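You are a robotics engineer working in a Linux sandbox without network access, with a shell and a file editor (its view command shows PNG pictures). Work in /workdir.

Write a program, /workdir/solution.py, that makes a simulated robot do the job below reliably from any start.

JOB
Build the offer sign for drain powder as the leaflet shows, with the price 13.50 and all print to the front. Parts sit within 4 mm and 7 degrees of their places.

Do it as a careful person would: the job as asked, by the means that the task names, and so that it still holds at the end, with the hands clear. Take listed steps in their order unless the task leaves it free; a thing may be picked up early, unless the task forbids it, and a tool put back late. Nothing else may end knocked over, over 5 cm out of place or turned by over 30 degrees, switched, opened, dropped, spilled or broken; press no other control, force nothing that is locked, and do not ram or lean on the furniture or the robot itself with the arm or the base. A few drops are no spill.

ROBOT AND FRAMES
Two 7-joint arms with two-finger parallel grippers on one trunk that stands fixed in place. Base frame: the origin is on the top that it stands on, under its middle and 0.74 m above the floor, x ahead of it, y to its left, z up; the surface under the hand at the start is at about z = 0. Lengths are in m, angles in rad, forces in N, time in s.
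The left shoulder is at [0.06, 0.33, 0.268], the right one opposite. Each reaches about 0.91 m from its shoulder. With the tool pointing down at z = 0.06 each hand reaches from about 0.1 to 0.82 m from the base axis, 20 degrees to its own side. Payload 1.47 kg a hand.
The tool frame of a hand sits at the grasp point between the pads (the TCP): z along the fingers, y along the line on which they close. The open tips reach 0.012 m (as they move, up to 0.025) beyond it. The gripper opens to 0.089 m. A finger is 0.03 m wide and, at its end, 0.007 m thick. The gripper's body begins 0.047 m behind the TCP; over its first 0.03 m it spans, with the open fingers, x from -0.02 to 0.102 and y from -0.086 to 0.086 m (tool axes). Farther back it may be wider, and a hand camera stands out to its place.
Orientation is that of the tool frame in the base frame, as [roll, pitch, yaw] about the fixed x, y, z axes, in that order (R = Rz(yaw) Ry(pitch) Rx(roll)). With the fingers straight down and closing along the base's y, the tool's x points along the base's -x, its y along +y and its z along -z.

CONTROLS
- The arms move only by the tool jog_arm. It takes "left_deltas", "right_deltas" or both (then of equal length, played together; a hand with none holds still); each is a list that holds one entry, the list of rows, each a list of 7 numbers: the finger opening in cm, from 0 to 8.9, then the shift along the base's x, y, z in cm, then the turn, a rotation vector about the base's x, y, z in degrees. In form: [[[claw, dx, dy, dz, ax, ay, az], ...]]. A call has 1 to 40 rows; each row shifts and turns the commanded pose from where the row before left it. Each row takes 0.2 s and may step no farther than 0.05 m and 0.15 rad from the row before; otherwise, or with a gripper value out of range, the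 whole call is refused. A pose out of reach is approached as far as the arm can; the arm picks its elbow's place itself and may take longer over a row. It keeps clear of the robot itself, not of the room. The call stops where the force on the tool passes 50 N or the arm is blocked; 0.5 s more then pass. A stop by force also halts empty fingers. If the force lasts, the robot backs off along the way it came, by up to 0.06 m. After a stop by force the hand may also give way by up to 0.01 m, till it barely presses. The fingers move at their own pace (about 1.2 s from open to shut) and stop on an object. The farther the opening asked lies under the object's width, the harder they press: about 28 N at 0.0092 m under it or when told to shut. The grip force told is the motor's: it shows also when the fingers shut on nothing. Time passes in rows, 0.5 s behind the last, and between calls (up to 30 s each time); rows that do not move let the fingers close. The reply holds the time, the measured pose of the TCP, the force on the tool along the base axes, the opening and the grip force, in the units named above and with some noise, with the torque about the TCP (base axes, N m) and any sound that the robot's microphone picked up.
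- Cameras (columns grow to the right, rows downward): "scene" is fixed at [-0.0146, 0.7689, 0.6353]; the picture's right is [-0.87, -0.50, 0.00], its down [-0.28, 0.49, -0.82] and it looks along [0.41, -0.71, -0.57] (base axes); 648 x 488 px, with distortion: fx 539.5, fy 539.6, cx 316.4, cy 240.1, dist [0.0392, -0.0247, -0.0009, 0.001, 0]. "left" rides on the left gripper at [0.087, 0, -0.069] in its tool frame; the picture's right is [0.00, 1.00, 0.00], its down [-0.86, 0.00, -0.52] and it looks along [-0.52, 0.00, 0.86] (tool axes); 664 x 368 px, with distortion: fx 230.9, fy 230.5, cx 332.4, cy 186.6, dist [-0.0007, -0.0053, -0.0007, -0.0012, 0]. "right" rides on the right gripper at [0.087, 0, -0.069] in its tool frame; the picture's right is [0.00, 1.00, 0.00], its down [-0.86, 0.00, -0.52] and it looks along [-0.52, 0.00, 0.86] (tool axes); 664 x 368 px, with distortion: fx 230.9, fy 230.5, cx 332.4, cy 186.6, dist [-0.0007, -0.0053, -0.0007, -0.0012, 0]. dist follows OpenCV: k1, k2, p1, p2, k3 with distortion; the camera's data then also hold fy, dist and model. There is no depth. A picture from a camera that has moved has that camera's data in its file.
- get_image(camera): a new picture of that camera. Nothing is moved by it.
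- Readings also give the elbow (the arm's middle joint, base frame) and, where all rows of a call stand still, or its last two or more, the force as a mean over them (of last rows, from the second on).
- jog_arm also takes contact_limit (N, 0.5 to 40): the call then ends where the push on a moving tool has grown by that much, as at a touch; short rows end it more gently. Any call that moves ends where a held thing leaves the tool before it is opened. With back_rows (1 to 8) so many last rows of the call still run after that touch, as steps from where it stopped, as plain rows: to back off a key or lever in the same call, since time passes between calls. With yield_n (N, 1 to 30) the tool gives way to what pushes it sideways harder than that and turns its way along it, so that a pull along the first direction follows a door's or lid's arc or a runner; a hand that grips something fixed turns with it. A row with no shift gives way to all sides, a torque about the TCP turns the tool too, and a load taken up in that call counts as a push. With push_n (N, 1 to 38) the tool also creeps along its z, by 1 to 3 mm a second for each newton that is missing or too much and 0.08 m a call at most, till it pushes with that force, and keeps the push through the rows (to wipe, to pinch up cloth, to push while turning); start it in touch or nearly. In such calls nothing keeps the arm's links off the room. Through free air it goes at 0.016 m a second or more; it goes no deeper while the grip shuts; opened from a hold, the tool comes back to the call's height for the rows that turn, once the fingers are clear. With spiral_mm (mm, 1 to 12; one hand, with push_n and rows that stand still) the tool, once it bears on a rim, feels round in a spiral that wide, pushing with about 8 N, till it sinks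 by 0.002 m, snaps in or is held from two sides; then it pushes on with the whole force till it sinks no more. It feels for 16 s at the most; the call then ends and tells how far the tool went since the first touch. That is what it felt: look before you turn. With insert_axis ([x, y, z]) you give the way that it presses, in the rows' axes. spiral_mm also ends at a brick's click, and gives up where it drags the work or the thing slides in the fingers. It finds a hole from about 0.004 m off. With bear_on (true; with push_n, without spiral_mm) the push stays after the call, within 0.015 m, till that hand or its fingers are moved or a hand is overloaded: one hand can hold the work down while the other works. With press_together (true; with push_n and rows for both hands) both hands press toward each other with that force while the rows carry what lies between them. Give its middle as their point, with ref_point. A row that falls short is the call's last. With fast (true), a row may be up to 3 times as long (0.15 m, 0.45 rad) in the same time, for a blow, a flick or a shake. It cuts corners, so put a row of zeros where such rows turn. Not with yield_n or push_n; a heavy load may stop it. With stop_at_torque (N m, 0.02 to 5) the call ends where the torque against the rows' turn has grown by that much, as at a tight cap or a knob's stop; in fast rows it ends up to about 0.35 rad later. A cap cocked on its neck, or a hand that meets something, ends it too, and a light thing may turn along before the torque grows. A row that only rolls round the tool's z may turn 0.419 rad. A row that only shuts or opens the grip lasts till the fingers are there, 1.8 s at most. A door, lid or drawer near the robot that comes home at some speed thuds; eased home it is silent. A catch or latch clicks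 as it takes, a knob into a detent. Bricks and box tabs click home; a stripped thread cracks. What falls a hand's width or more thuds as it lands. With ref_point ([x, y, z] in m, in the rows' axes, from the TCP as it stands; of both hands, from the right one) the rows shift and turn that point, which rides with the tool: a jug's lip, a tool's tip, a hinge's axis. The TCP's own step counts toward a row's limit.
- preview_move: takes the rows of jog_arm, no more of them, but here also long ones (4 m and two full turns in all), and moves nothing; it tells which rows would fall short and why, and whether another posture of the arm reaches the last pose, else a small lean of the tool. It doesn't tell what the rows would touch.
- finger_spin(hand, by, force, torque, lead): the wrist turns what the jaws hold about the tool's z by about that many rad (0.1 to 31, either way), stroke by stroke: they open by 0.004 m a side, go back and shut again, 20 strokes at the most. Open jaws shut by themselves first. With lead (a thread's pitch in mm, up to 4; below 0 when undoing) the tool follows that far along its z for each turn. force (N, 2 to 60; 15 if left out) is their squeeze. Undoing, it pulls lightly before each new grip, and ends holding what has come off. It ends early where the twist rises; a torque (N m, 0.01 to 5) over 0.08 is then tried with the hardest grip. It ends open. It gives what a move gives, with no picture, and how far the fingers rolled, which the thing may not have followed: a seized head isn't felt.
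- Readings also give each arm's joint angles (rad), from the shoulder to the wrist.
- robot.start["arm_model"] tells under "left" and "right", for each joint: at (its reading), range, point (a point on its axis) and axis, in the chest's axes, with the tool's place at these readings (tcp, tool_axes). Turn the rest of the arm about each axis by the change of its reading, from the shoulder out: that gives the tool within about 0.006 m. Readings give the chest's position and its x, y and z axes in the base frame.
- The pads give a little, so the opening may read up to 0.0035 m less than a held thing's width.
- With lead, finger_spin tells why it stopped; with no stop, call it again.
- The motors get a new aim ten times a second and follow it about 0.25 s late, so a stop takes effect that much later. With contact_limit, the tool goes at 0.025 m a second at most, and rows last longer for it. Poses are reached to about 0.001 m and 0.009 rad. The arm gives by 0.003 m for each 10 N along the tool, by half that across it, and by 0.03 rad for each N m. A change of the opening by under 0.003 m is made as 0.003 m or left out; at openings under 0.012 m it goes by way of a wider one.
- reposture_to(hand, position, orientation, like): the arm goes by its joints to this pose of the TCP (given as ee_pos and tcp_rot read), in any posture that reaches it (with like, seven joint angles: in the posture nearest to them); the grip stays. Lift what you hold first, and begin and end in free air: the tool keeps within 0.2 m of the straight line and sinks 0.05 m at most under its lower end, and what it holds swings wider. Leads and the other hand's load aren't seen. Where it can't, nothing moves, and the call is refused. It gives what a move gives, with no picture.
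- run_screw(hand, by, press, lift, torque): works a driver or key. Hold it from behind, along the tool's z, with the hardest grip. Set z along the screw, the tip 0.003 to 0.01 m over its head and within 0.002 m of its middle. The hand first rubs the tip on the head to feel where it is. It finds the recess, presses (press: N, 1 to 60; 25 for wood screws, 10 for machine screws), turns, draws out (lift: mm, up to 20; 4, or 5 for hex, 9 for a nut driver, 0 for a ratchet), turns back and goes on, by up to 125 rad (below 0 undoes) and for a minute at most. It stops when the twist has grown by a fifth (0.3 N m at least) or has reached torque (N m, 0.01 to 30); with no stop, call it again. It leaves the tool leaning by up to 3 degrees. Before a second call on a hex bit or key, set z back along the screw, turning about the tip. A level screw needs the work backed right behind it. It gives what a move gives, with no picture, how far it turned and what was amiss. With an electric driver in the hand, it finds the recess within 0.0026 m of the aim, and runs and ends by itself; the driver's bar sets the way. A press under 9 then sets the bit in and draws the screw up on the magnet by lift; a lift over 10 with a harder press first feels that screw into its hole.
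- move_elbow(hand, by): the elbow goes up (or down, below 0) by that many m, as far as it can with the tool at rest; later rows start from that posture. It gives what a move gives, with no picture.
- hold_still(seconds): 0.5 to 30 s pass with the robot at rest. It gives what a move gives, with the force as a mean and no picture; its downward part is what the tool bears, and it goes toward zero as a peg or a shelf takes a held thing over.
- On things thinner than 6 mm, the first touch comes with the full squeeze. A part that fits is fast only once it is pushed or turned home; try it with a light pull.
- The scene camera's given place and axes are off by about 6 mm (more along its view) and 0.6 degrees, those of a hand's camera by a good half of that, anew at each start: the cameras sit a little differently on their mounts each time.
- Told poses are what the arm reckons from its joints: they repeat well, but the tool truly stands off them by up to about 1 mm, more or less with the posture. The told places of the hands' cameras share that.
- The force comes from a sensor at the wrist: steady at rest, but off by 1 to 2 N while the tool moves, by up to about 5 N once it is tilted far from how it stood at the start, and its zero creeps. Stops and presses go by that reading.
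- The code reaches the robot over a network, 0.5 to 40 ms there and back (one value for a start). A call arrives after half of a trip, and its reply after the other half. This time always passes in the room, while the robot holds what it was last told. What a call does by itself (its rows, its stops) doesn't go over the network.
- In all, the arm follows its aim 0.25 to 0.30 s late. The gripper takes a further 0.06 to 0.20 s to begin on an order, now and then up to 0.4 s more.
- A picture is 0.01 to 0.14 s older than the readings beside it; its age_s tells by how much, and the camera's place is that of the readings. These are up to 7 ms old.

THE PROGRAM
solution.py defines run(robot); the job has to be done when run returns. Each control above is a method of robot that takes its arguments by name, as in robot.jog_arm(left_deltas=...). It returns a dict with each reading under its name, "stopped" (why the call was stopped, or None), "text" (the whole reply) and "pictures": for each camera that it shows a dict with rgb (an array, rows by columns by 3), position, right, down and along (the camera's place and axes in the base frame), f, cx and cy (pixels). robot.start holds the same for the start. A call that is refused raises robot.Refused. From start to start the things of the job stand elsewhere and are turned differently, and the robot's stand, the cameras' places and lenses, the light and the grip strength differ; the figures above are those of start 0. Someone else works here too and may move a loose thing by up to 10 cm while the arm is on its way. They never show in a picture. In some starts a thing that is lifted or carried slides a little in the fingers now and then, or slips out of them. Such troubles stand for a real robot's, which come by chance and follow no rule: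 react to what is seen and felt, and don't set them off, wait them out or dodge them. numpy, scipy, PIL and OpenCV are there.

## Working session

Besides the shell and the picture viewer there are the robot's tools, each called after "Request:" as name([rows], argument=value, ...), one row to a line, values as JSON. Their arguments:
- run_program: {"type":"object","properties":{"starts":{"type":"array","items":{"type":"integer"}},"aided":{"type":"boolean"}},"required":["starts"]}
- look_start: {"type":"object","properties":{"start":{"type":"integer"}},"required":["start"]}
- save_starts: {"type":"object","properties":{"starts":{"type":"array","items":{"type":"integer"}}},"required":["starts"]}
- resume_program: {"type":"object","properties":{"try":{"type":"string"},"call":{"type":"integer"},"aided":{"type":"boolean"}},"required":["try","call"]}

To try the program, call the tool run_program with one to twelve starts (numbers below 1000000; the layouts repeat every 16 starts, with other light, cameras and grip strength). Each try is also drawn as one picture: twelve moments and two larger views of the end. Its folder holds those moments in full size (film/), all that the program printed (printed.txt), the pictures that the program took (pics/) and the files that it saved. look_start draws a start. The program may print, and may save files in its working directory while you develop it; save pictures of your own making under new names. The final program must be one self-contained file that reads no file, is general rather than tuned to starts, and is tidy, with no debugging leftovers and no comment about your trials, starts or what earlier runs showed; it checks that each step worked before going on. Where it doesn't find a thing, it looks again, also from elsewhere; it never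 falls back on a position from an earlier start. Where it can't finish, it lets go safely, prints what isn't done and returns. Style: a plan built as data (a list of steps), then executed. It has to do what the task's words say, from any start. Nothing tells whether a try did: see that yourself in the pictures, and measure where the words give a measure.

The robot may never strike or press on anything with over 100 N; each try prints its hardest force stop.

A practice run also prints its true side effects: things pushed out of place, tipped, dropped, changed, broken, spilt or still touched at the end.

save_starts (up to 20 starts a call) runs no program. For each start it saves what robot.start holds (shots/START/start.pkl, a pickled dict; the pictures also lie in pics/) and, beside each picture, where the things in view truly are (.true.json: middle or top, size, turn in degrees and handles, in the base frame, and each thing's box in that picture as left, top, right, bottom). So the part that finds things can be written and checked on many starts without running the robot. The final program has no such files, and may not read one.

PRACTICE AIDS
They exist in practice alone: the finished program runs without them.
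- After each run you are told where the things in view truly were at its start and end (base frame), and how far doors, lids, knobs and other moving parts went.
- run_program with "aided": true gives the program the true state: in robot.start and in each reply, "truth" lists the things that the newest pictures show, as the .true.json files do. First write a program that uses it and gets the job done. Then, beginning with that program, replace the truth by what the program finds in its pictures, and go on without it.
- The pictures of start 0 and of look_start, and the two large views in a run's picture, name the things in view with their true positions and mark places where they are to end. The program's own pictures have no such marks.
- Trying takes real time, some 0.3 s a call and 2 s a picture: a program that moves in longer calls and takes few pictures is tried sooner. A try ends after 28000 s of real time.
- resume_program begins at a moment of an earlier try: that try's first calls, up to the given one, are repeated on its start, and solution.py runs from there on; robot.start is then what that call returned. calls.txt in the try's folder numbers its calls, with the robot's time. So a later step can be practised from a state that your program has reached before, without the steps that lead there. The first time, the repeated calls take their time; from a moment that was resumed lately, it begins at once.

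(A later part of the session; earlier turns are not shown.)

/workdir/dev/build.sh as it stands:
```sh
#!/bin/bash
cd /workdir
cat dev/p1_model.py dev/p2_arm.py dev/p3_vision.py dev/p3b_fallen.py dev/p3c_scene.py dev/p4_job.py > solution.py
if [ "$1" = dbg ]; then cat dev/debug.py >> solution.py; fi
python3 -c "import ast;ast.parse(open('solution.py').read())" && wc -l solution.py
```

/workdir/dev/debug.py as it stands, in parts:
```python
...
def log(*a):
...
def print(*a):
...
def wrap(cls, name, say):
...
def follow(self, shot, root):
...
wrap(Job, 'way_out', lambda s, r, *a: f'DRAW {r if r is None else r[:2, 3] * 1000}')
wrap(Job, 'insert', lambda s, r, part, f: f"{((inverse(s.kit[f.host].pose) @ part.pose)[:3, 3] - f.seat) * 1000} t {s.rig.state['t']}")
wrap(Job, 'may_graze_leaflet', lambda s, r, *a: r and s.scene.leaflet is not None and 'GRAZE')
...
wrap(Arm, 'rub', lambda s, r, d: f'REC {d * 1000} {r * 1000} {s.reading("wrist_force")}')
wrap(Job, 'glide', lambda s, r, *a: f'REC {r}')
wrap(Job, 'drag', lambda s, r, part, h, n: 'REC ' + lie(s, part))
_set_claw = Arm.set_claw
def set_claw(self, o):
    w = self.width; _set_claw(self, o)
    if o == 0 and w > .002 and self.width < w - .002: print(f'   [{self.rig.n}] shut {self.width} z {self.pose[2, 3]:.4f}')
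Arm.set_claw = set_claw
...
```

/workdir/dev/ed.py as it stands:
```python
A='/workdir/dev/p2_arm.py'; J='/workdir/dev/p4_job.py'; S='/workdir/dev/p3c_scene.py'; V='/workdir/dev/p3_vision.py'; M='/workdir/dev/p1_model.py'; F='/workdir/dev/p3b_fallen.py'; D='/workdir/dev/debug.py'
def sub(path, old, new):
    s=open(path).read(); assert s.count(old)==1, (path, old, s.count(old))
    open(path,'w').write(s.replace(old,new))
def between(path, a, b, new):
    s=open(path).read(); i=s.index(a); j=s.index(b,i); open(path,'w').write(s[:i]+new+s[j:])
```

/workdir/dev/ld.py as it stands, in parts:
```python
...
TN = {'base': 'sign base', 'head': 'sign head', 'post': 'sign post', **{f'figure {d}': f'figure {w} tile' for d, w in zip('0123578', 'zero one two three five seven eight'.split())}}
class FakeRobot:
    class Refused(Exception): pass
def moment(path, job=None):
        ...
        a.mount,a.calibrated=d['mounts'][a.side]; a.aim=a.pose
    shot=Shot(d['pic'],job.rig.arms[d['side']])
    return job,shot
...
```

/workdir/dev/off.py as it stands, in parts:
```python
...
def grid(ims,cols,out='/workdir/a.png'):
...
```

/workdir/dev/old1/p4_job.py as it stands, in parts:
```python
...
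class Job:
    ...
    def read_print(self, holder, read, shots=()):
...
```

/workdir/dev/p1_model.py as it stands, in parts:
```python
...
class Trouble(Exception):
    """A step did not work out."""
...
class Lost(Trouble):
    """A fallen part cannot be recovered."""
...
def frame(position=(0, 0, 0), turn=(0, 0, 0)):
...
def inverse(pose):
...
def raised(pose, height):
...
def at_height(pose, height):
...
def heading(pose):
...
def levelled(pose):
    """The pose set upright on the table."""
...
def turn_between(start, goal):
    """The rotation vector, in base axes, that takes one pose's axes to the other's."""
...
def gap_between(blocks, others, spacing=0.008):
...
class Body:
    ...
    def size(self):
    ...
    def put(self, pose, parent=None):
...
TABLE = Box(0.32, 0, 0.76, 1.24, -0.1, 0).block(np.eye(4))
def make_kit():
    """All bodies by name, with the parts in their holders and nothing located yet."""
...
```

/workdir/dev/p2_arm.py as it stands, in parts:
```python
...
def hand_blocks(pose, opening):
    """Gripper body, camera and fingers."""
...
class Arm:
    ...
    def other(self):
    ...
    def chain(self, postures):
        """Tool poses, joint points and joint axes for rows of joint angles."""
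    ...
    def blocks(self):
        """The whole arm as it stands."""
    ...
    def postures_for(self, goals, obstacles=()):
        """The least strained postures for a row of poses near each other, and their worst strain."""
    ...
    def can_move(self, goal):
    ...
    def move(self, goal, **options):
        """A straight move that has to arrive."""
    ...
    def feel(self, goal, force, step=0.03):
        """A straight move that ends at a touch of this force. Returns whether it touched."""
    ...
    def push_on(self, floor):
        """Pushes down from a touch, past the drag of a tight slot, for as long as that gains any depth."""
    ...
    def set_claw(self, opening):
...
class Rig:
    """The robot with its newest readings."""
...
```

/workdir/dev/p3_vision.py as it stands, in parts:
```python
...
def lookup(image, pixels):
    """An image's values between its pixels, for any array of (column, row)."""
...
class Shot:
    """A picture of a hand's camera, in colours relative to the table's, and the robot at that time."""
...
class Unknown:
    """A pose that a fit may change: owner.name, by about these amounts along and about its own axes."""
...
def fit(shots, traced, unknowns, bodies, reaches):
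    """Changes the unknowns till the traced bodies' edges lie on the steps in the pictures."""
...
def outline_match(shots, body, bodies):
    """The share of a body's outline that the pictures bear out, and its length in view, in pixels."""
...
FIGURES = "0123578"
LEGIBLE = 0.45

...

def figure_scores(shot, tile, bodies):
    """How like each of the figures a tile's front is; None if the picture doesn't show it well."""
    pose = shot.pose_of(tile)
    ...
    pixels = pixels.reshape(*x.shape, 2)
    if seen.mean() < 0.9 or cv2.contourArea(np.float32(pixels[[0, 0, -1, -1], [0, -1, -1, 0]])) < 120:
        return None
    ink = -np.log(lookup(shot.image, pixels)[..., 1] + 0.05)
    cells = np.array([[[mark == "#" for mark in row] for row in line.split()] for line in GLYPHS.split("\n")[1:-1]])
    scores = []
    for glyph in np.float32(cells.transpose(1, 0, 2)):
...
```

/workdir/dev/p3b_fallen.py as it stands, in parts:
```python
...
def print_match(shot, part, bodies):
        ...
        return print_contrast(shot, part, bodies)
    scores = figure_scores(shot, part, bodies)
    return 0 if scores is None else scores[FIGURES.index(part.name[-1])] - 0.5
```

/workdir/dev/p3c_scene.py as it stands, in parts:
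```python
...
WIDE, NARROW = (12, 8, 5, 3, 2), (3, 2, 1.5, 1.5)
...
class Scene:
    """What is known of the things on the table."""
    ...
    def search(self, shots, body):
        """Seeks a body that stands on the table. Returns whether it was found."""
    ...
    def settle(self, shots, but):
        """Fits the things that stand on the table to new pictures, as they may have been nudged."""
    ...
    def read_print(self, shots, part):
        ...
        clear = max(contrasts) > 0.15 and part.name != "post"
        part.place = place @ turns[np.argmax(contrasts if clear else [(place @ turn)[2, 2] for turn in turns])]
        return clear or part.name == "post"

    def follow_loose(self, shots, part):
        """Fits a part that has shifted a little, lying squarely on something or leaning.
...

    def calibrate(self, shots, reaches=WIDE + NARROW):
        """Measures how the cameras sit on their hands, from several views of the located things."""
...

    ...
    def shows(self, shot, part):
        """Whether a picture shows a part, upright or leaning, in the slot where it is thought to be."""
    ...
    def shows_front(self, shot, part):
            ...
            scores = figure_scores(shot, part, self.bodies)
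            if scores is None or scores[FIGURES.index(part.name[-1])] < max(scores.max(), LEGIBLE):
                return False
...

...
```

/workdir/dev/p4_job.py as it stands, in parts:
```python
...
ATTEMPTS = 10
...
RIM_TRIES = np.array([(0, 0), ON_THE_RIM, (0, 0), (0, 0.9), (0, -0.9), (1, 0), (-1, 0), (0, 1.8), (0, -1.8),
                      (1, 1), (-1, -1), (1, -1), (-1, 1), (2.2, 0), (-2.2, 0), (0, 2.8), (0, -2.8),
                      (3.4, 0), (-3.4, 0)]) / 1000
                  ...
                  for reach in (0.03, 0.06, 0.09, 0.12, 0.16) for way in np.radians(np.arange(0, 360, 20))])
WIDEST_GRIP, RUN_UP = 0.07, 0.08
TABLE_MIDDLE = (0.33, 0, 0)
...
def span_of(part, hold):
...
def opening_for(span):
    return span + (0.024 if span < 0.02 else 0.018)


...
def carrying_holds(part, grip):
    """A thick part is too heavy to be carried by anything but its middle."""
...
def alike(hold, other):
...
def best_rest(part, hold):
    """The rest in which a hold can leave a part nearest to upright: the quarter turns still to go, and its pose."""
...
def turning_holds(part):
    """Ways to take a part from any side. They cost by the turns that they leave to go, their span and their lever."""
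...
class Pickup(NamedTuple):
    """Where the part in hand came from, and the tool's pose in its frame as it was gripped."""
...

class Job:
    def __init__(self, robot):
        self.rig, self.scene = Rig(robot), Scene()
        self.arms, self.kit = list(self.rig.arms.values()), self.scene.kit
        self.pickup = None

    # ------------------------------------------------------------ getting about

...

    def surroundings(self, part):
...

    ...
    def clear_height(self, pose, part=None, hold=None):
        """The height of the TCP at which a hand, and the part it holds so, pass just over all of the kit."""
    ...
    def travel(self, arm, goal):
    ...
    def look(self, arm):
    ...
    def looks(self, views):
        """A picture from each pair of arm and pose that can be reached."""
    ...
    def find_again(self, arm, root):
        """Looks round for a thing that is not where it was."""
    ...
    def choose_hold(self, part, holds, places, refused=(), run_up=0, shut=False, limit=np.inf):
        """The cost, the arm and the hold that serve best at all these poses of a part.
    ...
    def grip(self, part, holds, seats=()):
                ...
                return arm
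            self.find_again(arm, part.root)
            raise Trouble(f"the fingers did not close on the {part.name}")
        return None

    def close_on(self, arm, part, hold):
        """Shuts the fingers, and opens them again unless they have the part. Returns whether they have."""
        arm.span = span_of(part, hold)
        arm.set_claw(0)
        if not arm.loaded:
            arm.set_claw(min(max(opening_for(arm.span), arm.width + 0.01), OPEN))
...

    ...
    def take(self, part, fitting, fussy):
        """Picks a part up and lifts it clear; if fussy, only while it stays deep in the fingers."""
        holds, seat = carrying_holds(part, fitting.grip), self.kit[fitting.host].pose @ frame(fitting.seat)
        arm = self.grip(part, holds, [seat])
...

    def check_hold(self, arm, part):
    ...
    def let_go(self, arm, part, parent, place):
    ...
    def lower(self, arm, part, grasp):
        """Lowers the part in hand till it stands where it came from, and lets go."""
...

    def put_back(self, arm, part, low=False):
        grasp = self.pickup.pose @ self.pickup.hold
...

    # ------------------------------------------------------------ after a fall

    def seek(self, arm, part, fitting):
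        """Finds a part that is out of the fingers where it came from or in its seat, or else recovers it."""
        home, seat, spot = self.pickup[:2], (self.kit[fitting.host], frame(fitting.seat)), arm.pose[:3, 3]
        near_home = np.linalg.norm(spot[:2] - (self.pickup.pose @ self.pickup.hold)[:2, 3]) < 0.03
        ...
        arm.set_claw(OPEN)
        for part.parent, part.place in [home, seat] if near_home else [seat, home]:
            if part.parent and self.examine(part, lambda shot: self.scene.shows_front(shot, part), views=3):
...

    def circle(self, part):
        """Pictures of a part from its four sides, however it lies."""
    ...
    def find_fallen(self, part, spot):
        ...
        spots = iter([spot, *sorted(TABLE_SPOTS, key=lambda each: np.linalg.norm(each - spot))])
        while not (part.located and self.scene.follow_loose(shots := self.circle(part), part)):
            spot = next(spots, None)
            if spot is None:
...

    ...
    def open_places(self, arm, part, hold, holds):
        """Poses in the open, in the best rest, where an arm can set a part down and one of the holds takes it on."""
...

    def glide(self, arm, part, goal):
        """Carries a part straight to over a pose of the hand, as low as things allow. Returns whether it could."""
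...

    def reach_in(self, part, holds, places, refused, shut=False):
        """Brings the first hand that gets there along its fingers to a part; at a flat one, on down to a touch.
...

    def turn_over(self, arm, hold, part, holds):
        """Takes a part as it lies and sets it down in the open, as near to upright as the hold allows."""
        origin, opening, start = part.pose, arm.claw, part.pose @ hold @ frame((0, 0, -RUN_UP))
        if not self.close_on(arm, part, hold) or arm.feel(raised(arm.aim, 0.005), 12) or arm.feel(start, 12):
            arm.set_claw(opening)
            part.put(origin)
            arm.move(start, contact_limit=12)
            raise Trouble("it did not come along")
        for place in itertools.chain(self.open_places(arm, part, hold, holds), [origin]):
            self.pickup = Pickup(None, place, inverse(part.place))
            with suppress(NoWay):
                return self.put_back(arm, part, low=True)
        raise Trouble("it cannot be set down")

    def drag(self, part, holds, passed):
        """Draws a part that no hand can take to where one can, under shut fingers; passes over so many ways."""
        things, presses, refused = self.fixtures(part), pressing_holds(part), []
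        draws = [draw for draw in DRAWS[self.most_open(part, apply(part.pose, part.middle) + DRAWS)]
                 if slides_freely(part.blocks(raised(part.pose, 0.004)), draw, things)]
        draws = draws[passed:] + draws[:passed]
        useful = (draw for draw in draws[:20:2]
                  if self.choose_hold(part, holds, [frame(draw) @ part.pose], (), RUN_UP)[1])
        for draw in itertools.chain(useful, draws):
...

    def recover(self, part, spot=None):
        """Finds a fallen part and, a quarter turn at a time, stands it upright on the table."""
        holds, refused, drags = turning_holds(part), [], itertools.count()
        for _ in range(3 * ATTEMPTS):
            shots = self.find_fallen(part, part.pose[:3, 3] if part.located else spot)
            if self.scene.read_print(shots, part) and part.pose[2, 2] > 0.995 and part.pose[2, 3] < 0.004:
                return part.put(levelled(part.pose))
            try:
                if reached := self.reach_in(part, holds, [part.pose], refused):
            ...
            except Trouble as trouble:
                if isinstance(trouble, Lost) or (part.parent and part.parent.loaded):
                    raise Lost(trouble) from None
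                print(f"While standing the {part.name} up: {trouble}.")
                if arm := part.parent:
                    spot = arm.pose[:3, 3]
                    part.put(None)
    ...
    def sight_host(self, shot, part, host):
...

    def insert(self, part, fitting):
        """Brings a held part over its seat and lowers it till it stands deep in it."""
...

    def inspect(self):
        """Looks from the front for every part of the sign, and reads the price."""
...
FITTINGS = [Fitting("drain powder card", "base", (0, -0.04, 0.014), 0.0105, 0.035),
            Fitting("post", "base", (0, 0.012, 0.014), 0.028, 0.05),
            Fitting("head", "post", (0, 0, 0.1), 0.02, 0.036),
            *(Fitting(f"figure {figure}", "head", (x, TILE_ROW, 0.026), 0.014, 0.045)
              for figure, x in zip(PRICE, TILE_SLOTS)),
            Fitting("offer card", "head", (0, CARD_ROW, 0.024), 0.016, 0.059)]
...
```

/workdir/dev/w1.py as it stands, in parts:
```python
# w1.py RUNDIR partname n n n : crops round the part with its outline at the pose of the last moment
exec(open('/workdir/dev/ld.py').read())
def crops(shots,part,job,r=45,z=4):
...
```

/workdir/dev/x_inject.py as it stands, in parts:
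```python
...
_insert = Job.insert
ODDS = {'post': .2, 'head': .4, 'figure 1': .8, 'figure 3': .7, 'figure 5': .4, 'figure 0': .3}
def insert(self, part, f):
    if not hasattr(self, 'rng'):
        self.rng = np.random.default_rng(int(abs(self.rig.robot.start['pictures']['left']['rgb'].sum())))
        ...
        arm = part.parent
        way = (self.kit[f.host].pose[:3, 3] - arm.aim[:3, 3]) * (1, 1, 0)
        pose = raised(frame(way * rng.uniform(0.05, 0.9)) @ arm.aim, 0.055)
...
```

```bash
cd /workdir; awk '/\[214\]/{p=1} p' runs/044_start82/log.txt | head -32 | cut -c1-220; ls runs/044_start82/s2[1-9]*.pkl; grep -hE "left the tool|has_slid True" runs/044_start*/log.txt | cut -c1-170 | head -30
```

```text
   [214] shut 0.0048 z 0.0502
   [214] close_on True w 0.0048
   [215] held figure 1 err [ 0.1  0.5 -0.1] yaw 0.2 tilt 1 w 0.0048
   [218] held figure 1 err [-0.1  0.5  0.3] yaw -0.5 tilt 1 w 0.0048
   [218] has_slid False figure 1
   [220] jog_arm STOP stopped in row 2 (right hand): the held thing left the tool; the commanded  [0.1 0.7 0.2] [429.  137.9 289.8] w 0.0 t 367.4
While fitting the figure 1: the right hand was stopped: stopped in row 2 (right hand): the held thing left the tool; the commanded pose is now the measured one.
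   [235] follow True figure holder by [-0.8 -0.5 -0.6] 0.88 figure holder err [-0.5  0.7 -0.7] yaw 0.2 tilt 0 |
   [235] shows True figure 1 0.69 figure 1 err [-34.6  -2.7  23.3] yaw 0.2 tilt 110
   [235] shows_front True figure 1 [ 2.6 48.7 43.  35.4 42.  17.2 11.4]
   [235] seek SEEK found figure 1 in figure holder
   [235] choose_hold figure 1 right shift 0 pitch 0 x -1
   [251] follow True figure holder by [ 0.9 -0.2  0. ] 0.66 figure holder err [ 0.4  0.5 -0.7] yaw 0.3 tilt 0 |
   [254] follow True figure holder by [ 0.4 -0.1  0.1] 0.76 figure holder err [ 0.7  0.4 -0.5] yaw 0.3 tilt 0 |
   [257] shut 0.0 z 0.0506
   [258] close_on False w 0.0288
   [274] search True figure holder 0.65 figure holder err [-0.8  0.3 -0. ] yaw 0.2 tilt 0
While fitting the figure 1: the fingers did not close on the figure 1.
   [274] choose_hold figure 1 right shift 0 pitch 0 x -1
   [288] follow True figure holder by [ 1.   0.3 -0.5] 0.64 figure holder err [ 0.2  0.6 -0.5] yaw 0.4 tilt 0 |
   [291] follow True figure holder by [ 0.6 -0.5 -0.1] 0.74 figure holder err [ 0.8  0.1 -0.6] yaw 0.2 tilt 0 |
   [294] shut 0.0 z 0.0507
   [295] close_on False w 0.0288
   [311] search True figure holder 0.64 figure holder err [-0.8  0.4 -0. ] yaw 0.1 tilt 0
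While fitting the figure 1: the fingers did not close on the figure 1.
   [311] choose_hold figure 1 right shift 0 pitch 0 x -1
   [325] follow True figure holder by [ 0.9  0.5 -0.5] 0.63 figure holder err [ 0.2  0.9 -0.5] yaw 0.3 tilt 0 |
   [328] follow True figure holder by [ 0.4 -1.4  0.1] 0.74 figure holder err [ 0.6 -0.5 -0.4] yaw 0.2 tilt 0 |
   [331] shut 0.0 z 0.0510
   [332] close_on False w 0.0288
   [348] search True figure holder 0.67 figure holder err [-0.7  0.5 -0. ] yaw 0.2 tilt 0
While fitting the figure 1: the fingers did not close on the figure 1.
runs/044_start82/s211.pkl
runs/044_start82/s215.pkl
runs/044_start82/s218.pkl
runs/044_start82/s235.pkl
runs/044_start82/s251.pkl
runs/044_start82/s254.pkl
runs/044_start82/s271.pkl
runs/044_start82/s274.pkl
runs/044_start82/s288.pkl
runs/044_start82/s291.pkl
   [99] jog_arm STOP stopped in row 5 (right hand): the held thing left the tool; the commanded  [0.  0.2 0.1] [279.8   0.2 103.5] w 0.0 t 186.0
   [143] has_slid True post
   [332] has_slid True offer card
   [86] reposture_to STOP stopped (left hand): the held thing left the tool; the commanded pose is no [ 0.  -0.6  0.1] [ 235.9 -159.8  268.1] w 0.0 t 169.8
While fitting the drain powder card: the left arm was stopped: stopped (left hand): the held thing left the tool; the commanded pose is now the measured one.
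   [592] jog_arm STOP stopped in row 2 (left hand): the held thing left the tool; the commanded p [-0.2  0.3 -1.1] [379.9  11.4  72.5] w 0.0384 t 1027.4
   [1210] jog_arm STOP stopped in row 5 (left hand): the held thing left the tool; the commanded p [-0.7  0.4  0. ] [459.2 261.9  85.1] w 0.0108 t 2119.1
While standing the drain powder card up: the left hand was stopped: stopped in row 5 (left hand): the held thing left the tool; the commanded pose is now the measured one
   [1445] jog_arm STOP stopped in row 3 (left hand): the held thing left the tool; the commanded p [-0.6 -0.2  0.4] [460.  311.1  81.6] w 0.0283 t 2541.7
   [1737] jog_arm STOP stopped in row 8 (left hand): the held thing left the tool; the commanded p [-0.3  0.4  0.6] [453.4 154.1  84.5] w 0.0137 t 3059.6
While standing the drain powder card up: the left hand was stopped: stopped in row 8 (left hand): the held thing left the tool; the commanded pose is now the measured one
   [300] has_slid True figure 0
   [327] has_slid True figure 0
   [220] jog_arm STOP stopped in row 2 (right hand): the held thing left the tool; the commanded  [0.1 0.7 0.2] [429.  137.9 289.8] w 0.0 t 367.4
While fitting the figure 1: the right hand was stopped: stopped in row 2 (right hand): the held thing left the tool; the commanded pose is now the measured one.
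```

```bash
cd /workdir; grep -E "STOP" runs/044_start75/log.txt | grep -v "touch\|contact" | cut -c1-200 | head; grep -n -B8 -A3 "50 N\|force on the tool" runs/044_start75/log.txt | cut -c1-180 | head -50
```

```text
   [86] reposture_to STOP stopped (left hand): the held thing left the tool; the commanded pose is no [ 0.  -0.6  0.1] [ 235.9 -159.8  268.1] w 0.0 t 169.8
   [172] jog_arm STOP stopped in row 11 (left hand): the force on the tool changed by as much as  [0.6 0.  1.2] [ 185.7 -190.5   34.5] w 0.0699 t 312.4
   [174] jog_arm STOP stopped in row 1 (left hand): the force on the tool passed its limit at 50  [ 0.5 -0.1 -0.1] [ 189.4 -190.9   40.8] w 0.0283 t 314.5
   [232] jog_arm STOP stopped in row 10 (left hand): the force on the tool changed by as much as  [ 0.7 -0.3  0.6] [ 189.8 -173.3   30.5] w 0.0695 t 417.3
   [234] jog_arm STOP stopped in row 1 (left hand): the force on the tool passed its limit at 50  [ 0.1 -0.3  0. ] [ 193.9 -174.9   39.2] w 0.0249 t 419.7
   [284] jog_arm STOP stopped in row 11 (left hand): the force on the tool changed by as much as  [0.7 0.2 0.9] [ 190.7 -182.    30.4] w 0.0699 t 502.9
   [336] jog_arm STOP stopped in row 15 (left hand): the force on the tool changed by as much as  [-0.6  1.1 -0.1] [ 198.6 -194.1   39.6] w 0.0 t 601.8
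   [433] jog_arm STOP stopped in row 12 (left hand): the force on the tool changed by as much as  [0.4 0.2 1.1] [ 190.3 -190.7   34.6] w 0.0699 t 751.9
   [530] jog_arm STOP stopped in row 14 (left hand): the force on the tool changed by as much as  [-0.4  1.2  1.4] [ 164.1 -188.1   30.9] w 0.0 t 913.0
   [585] jog_arm STOP stopped in row 16 (left hand): the force on the tool changed by as much as  [0.2 0.2 0.4] [ 111.4 -157.6   18.3] w 0.0699 t 1013.0
26-   [116] shows False drain powder card 0.06 drain powder card err [ 128.2 -119.6   27.1] yaw -3.2 tilt 107
27-   [120] follow True card holder by [ 0.4 -0.3 -0.5] 0.96 card holder err [ 1.2 -0.7 -0.5] yaw -0.1 tilt 0 |
28-   [120] shows False drain powder card 0.08 drain powder card err [ 128.4 -119.9   26.5] yaw -3.1 tilt 107
29-   [123] follow True card holder by [-0.3 -0.2  0. ] 0.97 card holder err [ 0.9 -0.9 -0.5] yaw -0.2 tilt 0 |
30-   [123] shows False drain powder card 0.09 drain powder card err [ 128.3 -120.1   26.5] yaw -3.2 tilt 107
31-   [135] search_fallen REC drain powder card at [ 195.6 -192.8    9.4] up [-0.   0.9  0.3] err [0.6 0.2 0.4] tilt 71/107
32-   [155] follow_loose REC True 4 shots 0.95
33-   [155] read_print REC False 0.00 drain powder card at [ 195. -193.    9.] up [-0.   0.9  0.3] err [-0. -0.  0.] tilt 71/107
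34:   [172] jog_arm STOP stopped in row 11 (left hand): the force on the tool changed by as much as  [0.6 0.  1.2] [ 185.7 -190.5   34.5] w 0.0699 t 312.4
35-   [173] turn_over REC left w52 pitch 31 left 2
36:   [174] jog_arm STOP stopped in row 1 (left hand): the force on the tool passed its limit at 50  [ 0.5 -0.1 -0.1] [ 189.4 -190.9   40.8] w 0.0283 t 314.5
37-   [174] shut 0.0283 z 0.0408
38-   [175] close_on False w 0.0695
39-While standing the drain powder card up: it did not come along.
40-   [207] follow_loose REC True 4 shots 0.86
41-   [207] read_print REC False 0.00 drain powder card at [ 197.7 -193.4    9.4] up [0.  0.9 0.3] err [ 0.7 -0.4 -0.6] tilt 70/108
42-   [214] can_move CANNOT right [ 188.2 -191.    36.2]
43:   [232] jog_arm STOP stopped in row 10 (left hand): the force on the tool changed by as much as  [ 0.7 -0.3  0.6] [ 189.8 -173.3   30.5] w 0.0695 t 417.3
44-   [233] turn_over REC left w52 pitch 20 left 2
45:   [234] jog_arm STOP stopped in row 1 (left hand): the force on the tool passed its limit at 50  [ 0.1 -0.3  0. ] [ 193.9 -174.9   39.2] w 0.0249 t 419.7
46-   [234] shut 0.0249 z 0.0392
47-   [235] close_on False w 0.0705
48-While standing the drain powder card up: it did not come along.
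49-   [267] follow_loose REC True 4 shots 0.90
50-   [267] read_print REC False 0.00 drain powder card at [ 199.2 -193.6    9.6] up [0.  0.9 0.3] err [ 0.2 -0.6 -0.4] tilt 71/109
51:   [284] jog_arm STOP stopped in row 11 (left hand): the force on the tool changed by as much as  [0.7 0.2 0.9] [ 190.7 -182.    30.4] w 0.0699 t 502.9
52-   [285] turn_over REC left w52 pitch 19 left 2
53-   [286] shut 0.0 z 0.0336
54-   [287] close_on False w 0.0695
55-While standing the drain powder card up: it did not come along.
56-   [319] follow_loose REC True 4 shots 0.89
57-   [319] read_print REC False 0.00 drain powder card at [ 199.6 -193.6    9.8] up [0.  0.9 0.3] err [ 0.6 -0.6 -0.2] tilt 70/109
58-   [320] shut 0.0 z 0.3797
59:   [336] jog_arm STOP stopped in row 15 (left hand): the force on the tool changed by as much as  [-0.6  1.1 -0.1] [ 198.6 -194.1   39.6] w 0.0 t 601.8
60-   [340] rub REC [-84.6  30.8   0. ] [-21.3   8.1  -0. ] [-0.4  0.5 -1. ]
61-   [342] drag REC drain powder card at [ 178.3 -185.5    9.8] up [0.  0.9 0.3] err [-20.7   7.5  -0.2] tilt 70/109
62-   [364] SPLIT 1 [ 1.7 -0.2 -0.1  2.  -0.3  1.5 -0.8] [ 2.2 -0.8 -0.3  2.4 -0.4  1.8 -0.7]
--
69-   [372] can_move CANNOT right [  85.6 -191.3  234.8]
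70-   [372] NOWAY right [  85.6 -191.3  234.8] [ 0.3  0.  -1. ] the right arm finds no way: it found no way there; nothing moved [  85.  -190.2  243.6]
71-   [372] NOWAY right [  85.6 -191.3  234.8] [ 0.3  0.  -1. ] the right arm finds no way: it found no way there; nothing moved [  85.  -190.2  243.6]
72-   [372] NOWAY right [  82.4 -185.5  210.6] [ 0.3  0.  -1. ] the right arm finds no way: it found no way there; nothing moved [  85.  -190.2  243.6]
73-   [383] follow_loose REC False 4 shots 0.00
74-   [396] search_fallen REC drain powder card at [ 199.3 -193.2    9.5] up [-0.   1.   0.3] err [ 0.3 -0.2 -0.5] tilt 73/109
75-   [416] follow_loose REC True 4 shots 0.90
76-   [416] read_print REC False 0.00 drain powder card at [ 199.4 -193.5    9.5] up [0.  0.9 0.3] err [ 0.4 -0.5 -0.5] tilt 72/109
77:   [433] jog_arm STOP stopped in row 12 (left hand): the force on the tool changed by as much as  [0.4 0.2 1.1] [ 190.3 -190.7   34.6] w 0.0699 t 751.9
78-   [434] turn_over REC left w52 pitch 31 left 2
79-   [435] shut 0.0 z 0.0364
80-   [436] close_on False w 0.0695
```

```bash
cd /workdir; cat > /tmp/b.py <<'EOF'
exec(open('/workdir/dev/w1.py').read())
job,shots=last_shots('runs/044_start82',235,1); part=job.kit['figure 1']
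ims=crops(shots,part,job,60,4)
job,shots=last_shots('runs/044_start75',155,4); part=job.kit['drain powder card']
ims+=crops(shots,part,job,60,4)[:2]
grid(ims,3)
EOF
OMP_NUM_THREADS=1 python3 /tmp/b.py; grep -hE "shows_front True" runs/04[1-4]_start*/log.txt | python3 -c "
import sys,re,numpy as np
from collections import defaultdict
d=defaultdict(list)
for l in sys.stdin:
    m=re.search(r'figure (\d) \[(.*)\]',l); s=np.array(m.group(2).split(),float); k='0123578'.index(m.group(1)); d[m.group(1)].append((s[k],s[k]-np.delete(s,k).max()))
for k,v in d.items(): print(k,len(v),np.sort(np.array(v)[:,0])[:8],np.sort(np.array(v)[:,1])[:8].round())
"; grep -hE " shows True figure" runs/04[1-4]_start*/log.txt | awk '{print $6}' | sort -n | head -20 | tr '\n' ' '
```

```text
3 13 [82.9 83.1 84.6 84.7 84.7 85.3 85.6 86.4] [23. 24. 24. 25. 25. 25. 26. 27.]
0 14 [80.9 81.2 82.  82.5 82.9 83.2 83.4 83.5] [26. 27. 28. 28. 28. 28. 28. 28.]
1 13 [48.7 81.8 82.  83.  83.3 83.4 83.4 84.4] [ 6. 43. 46. 46. 46. 46. 47. 47.]
5 12 [71.5 79.5 79.7 81.7 82.5 83.  83.2 83.5] [16. 23. 24. 25. 26. 26. 26. 26.]
0.12 0.13 0.30 0.37 0.38 0.41 0.48 0.55 0.59 0.59 0.64 0.67 0.67 0.68 0.68 0.69 0.69 0.69 0.72 0.72 
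```

View /workdir/a.png

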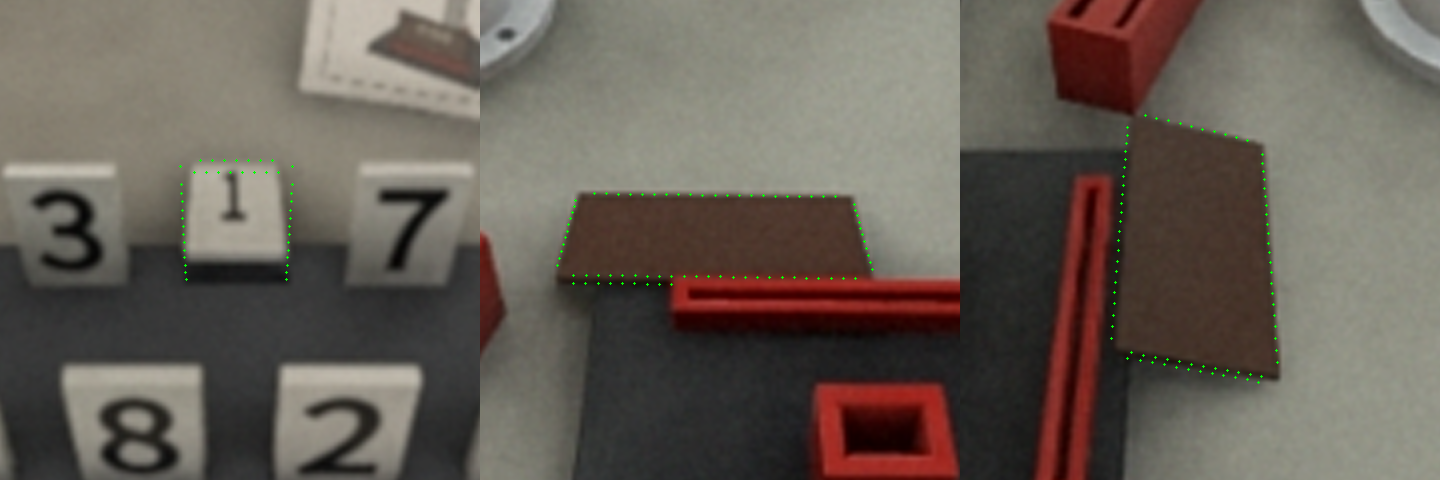

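```bash
cd /workdir; cat > /tmp/e.py <<'EOF'
exec(open('/workdir/dev/ed.py').read())
# vision
sub(V,'''def figure_scores(shot, tile, bodies):
    """How like each of the figures a tile's front is; None if the picture doesn't show it well."""''',
'''def figure_scores(shot, tile, bodies, share=0.9):
    """How like each of the figures a tile's front is; None if the picture doesn't show this share of it well."""''')
sub(V,"if seen.mean() < 0.9 or cv2","if seen.mean() < share or cv2")
sub(V,"""    ink = -np.log(lookup(shot.image, pixels)[..., 1] + 0.05)
""","""    ink = -np.log(lookup(shot.image, pixels)[..., 1] + 0.05)
    ink.flat[~seen] = np.median(ink.flat[seen])
""")
sub(V,"LEGIBLE = 0.45","LEGIBLE, PLAIN = 0.45, 0.6")
sub(F,"scores = figure_scores(shot, part, bodies)","scores = figure_scores(shot, part, bodies, 0.65)")
sub(S,"max(scores.max(), LEGIBLE)","max(scores.max(), PLAIN)")
sub(S,"""        part.place = place @ turns[np.argmax(contrasts if clear else [(place @ turn)[2, 2] for turn in turns])]
""","""        uprightness = np.round([(place @ turn)[2, 2] for turn in turns], 3)
        part.place = place @ turns[np.argmax(contrasts if clear else uprightness)]
""")
sub(S,'''    def calibrate(self, shots, reaches''','''    def shows_in_slot(self, shots, part):
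        """Whether pictures from all round show a part in the slot where it was stood; if not, it is lost."""
        self.settle(shots, part)
        place = part.place
        fit(shots, [part], [Unknown(part, "place", 1.5, 1.5)], self.bodies, (5, *NARROW))
        match, in_view = outline_match(shots, part, self.bodies)
        part.place = place
        if match < 0.5 or in_view < 100:
            part.put(None)
        return part.located

    def calibrate(self, shots, reaches''')
# job
sub(J,"return span + (0.024 if span < 0.02 else 0.018)","return span + (0.024 if span < 0.02 else 0.01)")
sub(J,'''class Job:
    def __init__(self, robot):
        self.rig, self.scene = Rig(robot), Scene()
        self.arms, self.kit = list(self.rig.arms.values()), self.scene.kit
        self.pickup = None
''','''class Slot(NamedTuple):
    """Where a part stands in a host: its pose in the host's frame, and how deep the two overlap."""
    host: Body
    place: np.ndarray
    depth: float

    @property
    def pose(self):
        return self.host.pose @ self.place

    def has(self, part):
        return part.parent is self.host and np.allclose(part.place, self.place, atol=1e-4)


class Job:
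    def __init__(self, robot):
        self.rig, self.scene = Rig(robot), Scene()
        self.arms, self.kit = list(self.rig.arms.values()), self.scene.kit
        self.homes = {part: Slot(part.parent, part.place, part.parent.size[2] - part.place[2, 3])
                      for part in self.kit.values() if part.parent}
        self.pickup = None

    def seat(self, fitting):
        return Slot(self.kit[fitting.host], frame(fitting.seat), fitting.depth)
''')
sub(J,'''            self.find_again(arm, part.root)
            raise Trouble(f"the fingers did not close on the {part.name}")
''','''            expected = part.pose
            self.find_again(arm, part.root)
            if part in self.homes and part.parent and alike(part.pose, expected):
                part.put(None)
                self.recover(part, expected[:3, 3])
            raise Trouble(f"the fingers did not close on the {part.name}")
''')
sub(J,'''        arm.span = span_of(part, hold)
        arm.set_claw(0)
''','''        arm.span = span_of(part, hold)
        arm.set_claw(arm.span - SQUEEZE if arm.span > 0.03 else 0)
''')
sub(J,"WIDEST_GRIP, RUN_UP = 0.07, 0.08","WIDEST_GRIP, SQUEEZE, RUN_UP = 0.07, 0.012, 0.08")
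sub(J,"holds, seat = carrying_holds(part, fitting.grip), self.kit[fitting.host].pose @ frame(fitting.seat)","holds, seat = carrying_holds(part, fitting.grip), self.seat(fitting).pose")
between(J,"    def put_back(self, arm, part, low=False):","    # ------------------------------------------------------------ after a fall",'''    def carry(self, arm, part, goal):
        """Takes the part in hand to over a pose of the hand: straight and as low as things allow, or else over all."""
        start, things = arm.aim, self.surroundings(part)
        shift, turn = (goal - start)[:3, 3] * (1, 1, 0), turn_between(start, goal)
        line = [frame(start[:3, 3] + share * shift, share * turn) @ frame(-start[:3, 3]) @ start
                for share in np.linspace(0, 1, 16)]
        for lift in (0, 0.03, 0.06, 0.1, 0.14):
            way = [raised(pose, lift) for pose in line]
            loads = (hand_blocks(pose, arm.width) + part.blocks(pose @ part.place) for pose in way)
            if (all(gap_between(load, [*things, TABLE], 0.02) > 0.015 for load in loads)
                    and np.isfinite(arm.postures_for(way, things)[1])):
                arm.move(way[0])
                if arm.can_move(way[-1]):
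                    return arm.move(way[-1])
        self.travel(arm, at_height(goal, self.clear_height(goal, part, inverse(part.place))))

    def put_back(self, arm, part):
        grasp = self.pickup.pose @ self.pickup.hold
        self.carry(arm, part, grasp)
        arm.feel(at_height(grasp, min(grasp[2, 3] + 0.05, arm.aim[2, 3])), 6)
        self.lower(arm, part, grasp)

''')
between(J,"    def glide(self, arm, part, goal):","    def reach_in(",'''    def free_slots(self, arm, part, hold):
        """The empty slots, of the holders or the sign, in which an arm can stand a part in the best rest."""
        slots = [*self.homes.items(), *((self.kit[fitting.part], self.seat(fitting)) for fitting in FITTINGS)]
        rest, things, found = best_rest(part, hold)[1], self.surroundings(part), []
        for (owner, slot), yaw in itertools.product(slots, np.radians([0, 90, 180, 270])):
            slot = slot._replace(place=slot.place @ frame(turn=(0, 0, yaw)) @ rest)
            if (owner.boxes == part.boxes and not part.thick and not alike(slot.pose, self.pickup.pose)
                    and (np.abs(slot.place[:2, :3]) @ part.size < part.size[:2] + 1e-4).all()
                    and gap_between(part.blocks(raised(slot.pose, slot.depth + 0.003)), things) > 0.002):
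                cost = self.choose_hold(part, [(0, hold)], [slot.pose], [(arm.other, hold)], limit=5)
                if cost[1]:
                    found.append((cost[0] + 3 * np.linalg.norm((slot.pose - part.pose)[:3, 3]), slot))
        return [slot for _, slot in sorted(found, key=lambda each: each[0])]

''')
between(J,"    def turn_over(self, arm, hold, part, holds):","    def drag(",'''    def turn_over(self, arm, hold, part, holds):
        """Takes a part as it lies and sets it down, in a slot or in the open, as near to upright as the hold allows."""
        origin, parent, opening = part.pose, part.parent, arm.claw
        clear = raised(arm.aim, 0.075) if parent else origin @ hold @ frame((0, 0, -RUN_UP))
        if not self.close_on(arm, part, hold) or arm.feel(raised(arm.aim, 0.005), 12) or arm.feel(clear, 12):
            arm.set_claw(opening)
            part.put(origin, parent)
            arm.move(clear, contact_limit=12)
            raise Trouble("it did not come along")
        for slot in self.free_slots(arm, part, hold)[:3]:
            with suppress(NoWay):
                if self.insert(part, slot, sighted=False):
                    return self.let_go(arm, part, slot.host, slot.place)
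                break
        places = ((None, place) for place in self.open_places(arm, part, hold, holds))
        for where in itertools.chain(places, [self.pickup[:2]]):
            self.pickup = Pickup(*where, inverse(part.place))
            with suppress(NoWay):
                return self.put_back(arm, part)
        raise Trouble("it cannot be set down")

''')
sub(J,'''        while not (part.located and self.scene.follow_loose(shots := self.circle(part), part)):
''','''        check = self.scene.shows_in_slot if part.parent else self.scene.follow_loose
        while not (part.located and check(shots := self.circle(part), part)):
            check = self.scene.follow_loose
''')
sub(J,'''        """Finds a fallen part and, a quarter turn at a time, stands it upright on the table."""
        holds, refused, drags = turning_holds(part), [], itertools.count()
''','''        """Finds a fallen part and, a quarter turn at a time, stands it upright in a slot or on the table."""
        holds, refused, drags, read = turning_holds(part), [], itertools.count(), False
''')
sub(J,'''            if self.scene.read_print(shots, part) and part.pose[2, 2] > 0.995 and part.pose[2, 3] < 0.004:
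                return part.put(levelled(part.pose))
''','''            read = self.scene.read_print(shots, part) or (read and part.parent is not None)
            if read and part.pose[2, 2] > 0.995 and (part.parent or part.pose[2, 3] < 0.004):
                return part.put(part.pose if part.parent else levelled(part.pose), part.parent)
''')
sub(J,'''                if isinstance(trouble, Lost) or (part.parent and part.parent.loaded):
                    raise Lost(trouble) from None
                print(f"While standing the {part.name} up: {trouble}.")
                if arm := part.parent:
''','''                arm = part.parent if isinstance(part.parent, Arm) else None
                if isinstance(trouble, Lost) or (arm and arm.loaded):
                    raise Lost(trouble) from None
                print(f"While standing the {part.name} up: {trouble}.")
                if arm:
''')
between(J,"    def insert(self, part, fitting):","    def inspect(",'''    def insert(self, part, slot, sighted=True):
        """Brings a held part over a slot, if sighted with looks at the host, and lowers it.
        Returns whether it stands deep in it."""
        arm, host, rim = part.parent, slot.host, slot.depth

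        def tool_at(height, aside=(0, 0)):
            return host.pose @ frame((*aside, height)) @ slot.place @ inverse(part.place)

        def foot_height():
            return (part.pose - slot.pose)[2] @ (*part.middle, 1)

        if sighted:
            high = self.clear_height(tool_at(0), part, inverse(part.place))
            sides = (0.09, -0.09) if part.thick else (0,)
            shot = next(self.looks([(arm, at_height(tool_at(0, (0, side)), high)) for side in sides]), None)
            if shot is None:
                raise Trouble(f"the {arm.side} hand does not reach the {host.name}")
            self.sight_host(shot, part, host)
        else:
            self.carry(arm, part, tool_at(0))
        for attempt, aside in enumerate(RIM_TRIES):
            arm.move(at_height(tool_at(0, aside), arm.aim[2, 3]))
            if not arm.feel(tool_at(rim + 0.012, aside), 6):
                if sighted and not part.thick:
                    self.sight_host(self.look(arm), part, host)
                arm.move(at_height(tool_at(0, aside), arm.aim[2, 3]))
                if not (arm.feel(tool_at(rim + 0.007, aside), 6) or arm.feel(tool_at(-0.01, aside), 4, 0.0012)):
                    arm.move(tool_at(rim + 0.012, aside))
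                    return False
            arm.push_on(tool_at(-0.01)[2, 3])
            self.check_hold(arm, part)
            if foot_height() < rim - 0.006:
                return True
            if attempt == 1:
                # A part that has slid in the fingers stops high even in its seat; the rim tells how low it hangs.
                part.put(raised(part.pose, min(rim - foot_height(), 0)), arm)
            arm.move(raised(arm.aim, 0.01 if attempt else rim + 0.008))
        return False

    def assemble(self, fitting):
        """Fits a part; after a mishap it finds out how things stand and goes on from there."""
        part, seat = self.kit[fitting.part], self.seat(fitting)
        for attempt in range(ATTEMPTS):
            try:
                if isinstance(part.parent, Arm) and not part.parent.loaded:
                    self.seek(part.parent, part, seat)
                if not seat.has(part) and not isinstance(part.parent, Arm):
                    self.take(part, fitting, fussy=attempt < ATTEMPTS / 2)
                if not seat.has(part):
                    arm = part.parent
                    if not self.insert(part, seat):
                        if part.thick:
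                            self.put_back(arm, part)
                        raise Trouble(f"the {part.name} did not go in")
                    self.let_go(arm, part, seat.host, seat.place)
                    shot = self.look(arm)
                    if not (self.scene.follow(shot, seat.host.root) and self.scene.shows(shot, part)):
                        self.seek(arm, part, seat)
            except Trouble as trouble:
                if isinstance(trouble, Lost) or not part.located:
                    raise
                print(f"While fitting the {part.name}: {trouble}.")
            if seat.has(part):
                if any(other.host == part.name for other in FITTINGS):
                    self.scene.wobbly.append(part)
                return
        raise Trouble(f"it failed {ATTEMPTS} times")

''')
sub(J,'''    def seek(self, arm, part, fitting):''','''    def seek(self, arm, part, seat):''')
sub(J,"home, seat, spot = self.pickup[:2], (self.kit[fitting.host], frame(fitting.seat)), arm.pose[:3, 3]","home, spot = self.pickup[:2], arm.pose[:3, 3]")
sub(J,"[home, seat] if near_home else [seat, home]","[home, seat[:2]] if near_home else [seat[:2], home]")
# debug
sub(D,"""wrap(Job, 'insert', lambda s, r, part, f: f"{((inverse(s.kit[f.host].pose) @ part.pose)[:3, 3] - f.seat) * 1000} t {s.rig.state['t']}")""",
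"""wrap(Job, 'insert', lambda s, r, part, f: f"{r} {(inverse(f.pose) @ part.pose)[:3, 3] * 1000} t {s.rig.state['t']}" + ('' if r else ' REC'))
wrap(Job, 'free_slots', lambda s, r, *a: f"REC {[(x.host.name[:4], round(x.place[0, 3] * 1000), round(x.place[2, 2])) for x in r[:3]]} of {len(r)}")
wrap(Scene, 'shows_in_slot', lambda s, r, shots, b: f'REC {r} {len(shots)} shots')""")
sub(D,"wrap(Job, 'glide', lambda s, r, *a: f'REC {r}')\n","")
sub(D,"if o == 0 and w > .002 and self.width < w - .002:","if o < self.span and w > .002 and self.width < w - .002:")
X='/workdir/dev/x_inject.py'
sub(X,"def insert(self, part, f):\n","def insert(self, part, f, sighted=True):\n    if not sighted: return _insert(self, part, f, False)\n")
sub(X,"self.kit[f.host].pose","f.host.pose")
sub(X,"ODDS = {'post': .2, 'head': .4, 'figure 1': .8, 'figure 3': .7, 'figure 5': .4, 'figure 0': .3}","ODDS = {'drain powder card': .5, 'post': .25, 'head': .2, 'figure 1': .5, 'figure 3': .5, 'figure 5': .3, 'figure 0': .3}")
EOF
python3 /tmp/e.py && dev/build.sh dbg; cat dev/resume.py; grep -n "Pickup\|pickup" dev/p4_job.py
```

```text
2148 solution.py
# resume.py [-x extra.py] RUN:N:part ... : dbg build that restores the job from the last picture <= N and recovers + fits the part
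import sys, glob, os, pickle, base64, zlib, subprocess
args=sys.argv[1:]; extra=''
if args[0]=='-x': extra=open(args[1]).read(); args=args[2:]
states=[]
for a in args:
    run,n,part=a.split(':'); d=f'/workdir/runs/{run}'
    fs=sorted(glob.glob(d+'/s*.pkl'),key=lambda f:int(os.path.basename(f)[1:-4]))
    k=max(i for i,f in enumerate(fs) if int(os.path.basename(f)[1:-4])<=int(n))
    calls=[l.split() for l in open(d+'/calls.txt')]
    gi=[c for c in calls if c[-1]=='get_image']; gi=gi[len(gi)-len(fs):]
    s=pickle.load(open(fs[k],'rb')); s.pop('pic'); s['state'].pop('truth',None); s['part']=part.replace('_',' ')
    states.append(s); call=int(gi[k][0])-1
    while [c for c in calls if c[0]==str(call)][0][-1] in('get_image','preview_move'): call-=1
    print(run,'call',call,'t',s['state']['t'])
subprocess.run(['/workdir/dev/build.sh','dbg'])
open('/workdir/solution.py','a').write(f'''
import base64, zlib
STATES = pickle.loads(zlib.decompress(base64.b64decode({base64.b64encode(zlib.compress(pickle.dumps(states)))!r})))
def body(job, part):
    job.recover(part, part.pose[:3, 3] if part.located else job.arms[0].pose[:3, 3])
    job.assemble(next(f for f in FITTINGS if f.part == part.name))
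{extra}
def run(robot):
    global PLAN
    s = min(STATES, key=lambda s: sum(np.abs(np.subtract(s['state'][k], robot.start[k])).sum() for k in ('left_ee_pos', 'right_ee_pos', 't')))
    robot.start = {{**s['state'], **robot.start}}
    def restore(job):
        fresh = make_kit(); job.kit.clear()
        for name, boxes, slots, par, place in s['kit']:
            twin = fresh.get(name) or make_kit()['tile 0' if name.startswith('figure ') else 'product card 0']
            twin.name = name; job.kit[name] = twin
        for name, boxes, slots, par, place in s['kit']:
            b = job.kit[name]; b.place = place; b.parent = None if par is None else job.rig.arms.get(par) or job.kit[par]
        job.scene.leaflet = s['leaflet']; job.scene.wobbly = [job.kit[n] for n in s['wobbly']]
        for a in job.arms: a.mount, a.calibrated = s['mounts'][a.side]
        body(job, job.kit[s['part']])
    PLAN = [('resumed', restore, ())]
    try: _run(robot)
    except Exception as e:
        import traceback; log('Stopped CRASH', traceback.format_exc()); _print('CRASH', repr(e)[:150])
''')
111:class Pickup(NamedTuple):
142:        self.pickup = None
366:        self.pickup = Pickup(part.parent, part.place, hold)
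426:        self.let_go(arm, part, self.pickup.parent, self.pickup.place)
445:        grasp = self.pickup.pose @ self.pickup.hold
454:        home, spot = self.pickup[:2], arm.pose[:3, 3]
455:        near_home = np.linalg.norm(spot[:2] - (self.pickup.pose @ self.pickup.hold)[:2, 3]) < 0.03
510:            if (owner.boxes == part.boxes and not part.thick and not alike(slot.pose, self.pickup.pose)
552:        for where in itertools.chain(places, [self.pickup[:2]]):
553:            self.pickup = Pickup(*where, inverse(part.place))
```

```bash
cd /workdir; cat > /tmp/e.py <<'EOF'
exec(open('/workdir/dev/ed.py').read())
sub(J,"if part in self.homes and part.parent and alike","if part.parent and alike")
sub(J,'''        check = self.scene.shows_in_slot if part.parent else self.scene.follow_loose
        while not (part.located and check(shots := self.circle(part), part)):
            check = self.scene.follow_loose
''','''        while not (part.located and self.scene.follow_loose(shots := self.circle(part), part)):
''')
sub(S,'''        self.settle(shots, part)
        middle, up, things''','''        self.settle(shots, part)
        if part.parent:
            return self.shows_in_slot(shots, part)
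        middle, up, things''')
sub(S,'''        self.settle(shots, part)
        place = part.place
''','''        place = part.place
''')
H='''
def rehome(job):
    spots = {**{f'figure {d}': k for d, k in zip('5820317', range(7))}}
    fresh = make_kit(); job.homes = {}
    for name, b in job.kit.items():
        t = fresh.get(name) or (fresh[f'tile {spots[name]}'] if name in spots else fresh['product card %d' % (name != 'drain powder card')])
        if t.parent: job.homes[b] = Slot(job.kit[t.parent.name], t.place, t.parent.size[2] - t.place[2, 3])
'''
open(D,'a').write(H)
L='/workdir/dev/ld.py'
sub(L,"class FakeRobot:",H+"class FakeRobot:")
sub(L,"    shot=Shot(d['pic']","    rehome(job)\n    shot=Shot(d['pic']")
sub('/workdir/dev/resume.py',"        body(job, job.kit[s['part']])","        rehome(job); body(job, job.kit[s['part']])")
EOF
python3 /tmp/e.py
cat > /tmp/a.py <<'EOF'
exec(open('/workdir/dev/w1.py').read())
import time,re
np.set_printoptions(precision=2)
for d,n,name in [('044_start75',753,'drain powder card'),('044_start75',920,'drain powder card'),('043_start70',729,'figure 3'),('043_start63',594,'figure 1'),('043_start62',520,'figure 3'),('043_start62',595,'figure 3')]:
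    k=int(re.search(r'\[%d\] follow_loose REC True (\d) shots'%n,open(f'runs/{d}/log.txt').read()).group(1))
    job,shots=last_shots('runs/'+d,n,k); part=job.kit[name]; t0=time.time()
    r=job.scene.follow_loose(shots,part); job.scene.read_print(shots,part)
    holds=turning_holds(part)
    c,arm,hold=job.choose_hold(part,holds,[part.pose],(),RUN_UP)
    if arm:
        print(d,n,part.pose[:3,3],part.pose[2,:3],arm.side,span_of(part,hold),np.degrees(np.arccos(-(part.pose@hold)[2,2])),best_rest(part,hold)[0])
        job.pickup=Pickup(None,part.pose,hold)
        print('   ',[(x.host.name,x.place[:3,3],x.place[2,:3],round(np.degrees(heading(x.pose)))) for x in job.free_slots(arm,part,hold)],time.time()-t0)
EOF
OMP_NUM_THREADS=1 timeout 570 python3 /tmp/a.py 2>&1 | cut -c1-600 | tail -50
```

```text
044_start75 753 [0.35 0.07 0.  ] [-0.  1. -0.] right 0.052 44.99999999857916 1
    [('base', array([-0.03, -0.04,  0.06]), array([-1.,  0.,  0.]), -155)] 2.1641719341278076
044_start75 920 [0.49 0.2  0.05] [-1. -0.  0.] right 0.003 59.99999999938241 0
    [('base', array([ 0.  , -0.04,  0.01]), array([0., 0., 1.]), -91)] 2.412813901901245
043_start70 729 [0.13 0.43 0.  ] [ 0. -1. -0.] right 0.03400000000000001 45.000000004268465 0
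    [('head', array([ 0.02, -0.01,  0.03]), array([0., 0., 1.]), -90), ('head', array([ 0.02, -0.01,  0.03]), array([0., 0., 1.]), 90), ('head', array([ 0.06, -0.01,  0.03]), array([0., 0., 1.]), -90), ('head', array([ 0.06, -0.01,  0.03]), array([0., 0., 1.]), 90), ('figure holder', array([0.  , 0.04, 0.01]), array([0., 0., 1.]), -85)] 2.8822262287139893
043_start63 594 [0.41 0.18 0.03] [-1.  0. -0.] left 0.066 45.00000000190007 1
    [] 3.9792709350585938
043_start62 520 [0.46 0.   0.  ] [ 0. -1. -0.] left 0.03400000000000001 45.00000000176208 0
    [('head', array([ 0.06, -0.01,  0.03]), array([0., 0., 1.]), -90), ('head', array([ 0.06, -0.01,  0.03]), array([0., 0., 1.]), 90), ('head', array([ 0.02, -0.01,  0.03]), array([0., 0., 1.]), -90), ('head', array([ 0.02, -0.01,  0.03]), array([0., 0., 1.]), 90), ('figure holder', array([-0.05,  0.04,  0.01]), array([0., 0., 1.]), 103), ('figure holder', array([0.  , 0.04, 0.01]), array([0., 0., 1.]), 103)] 3.5639119148254395
043_start62 595 [0.44 0.09 0.  ] [ 0. -1. -0.] left 0.03400000000000001 45.00000000240282 0
    [('head', array([ 0.02, -0.01,  0.03]), array([0., 0., 1.]), -90), ('head', array([ 0.02, -0.01,  0.03]), array([0., 0., 1.]), 90), ('head', array([ 0.06, -0.01,  0.03]), array([0., 0., 1.]), -90), ('head', array([ 0.06, -0.01,  0.03]), array([0., 0., 1.]), 90), ('figure holder', array([-0.05,  0.04,  0.01]), array([0., 0., 1.]), 103), ('figure holder', array([0.  , 0.04, 0.01]), array([0., 0., 1.]), 103)] 3.271662473678589
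```

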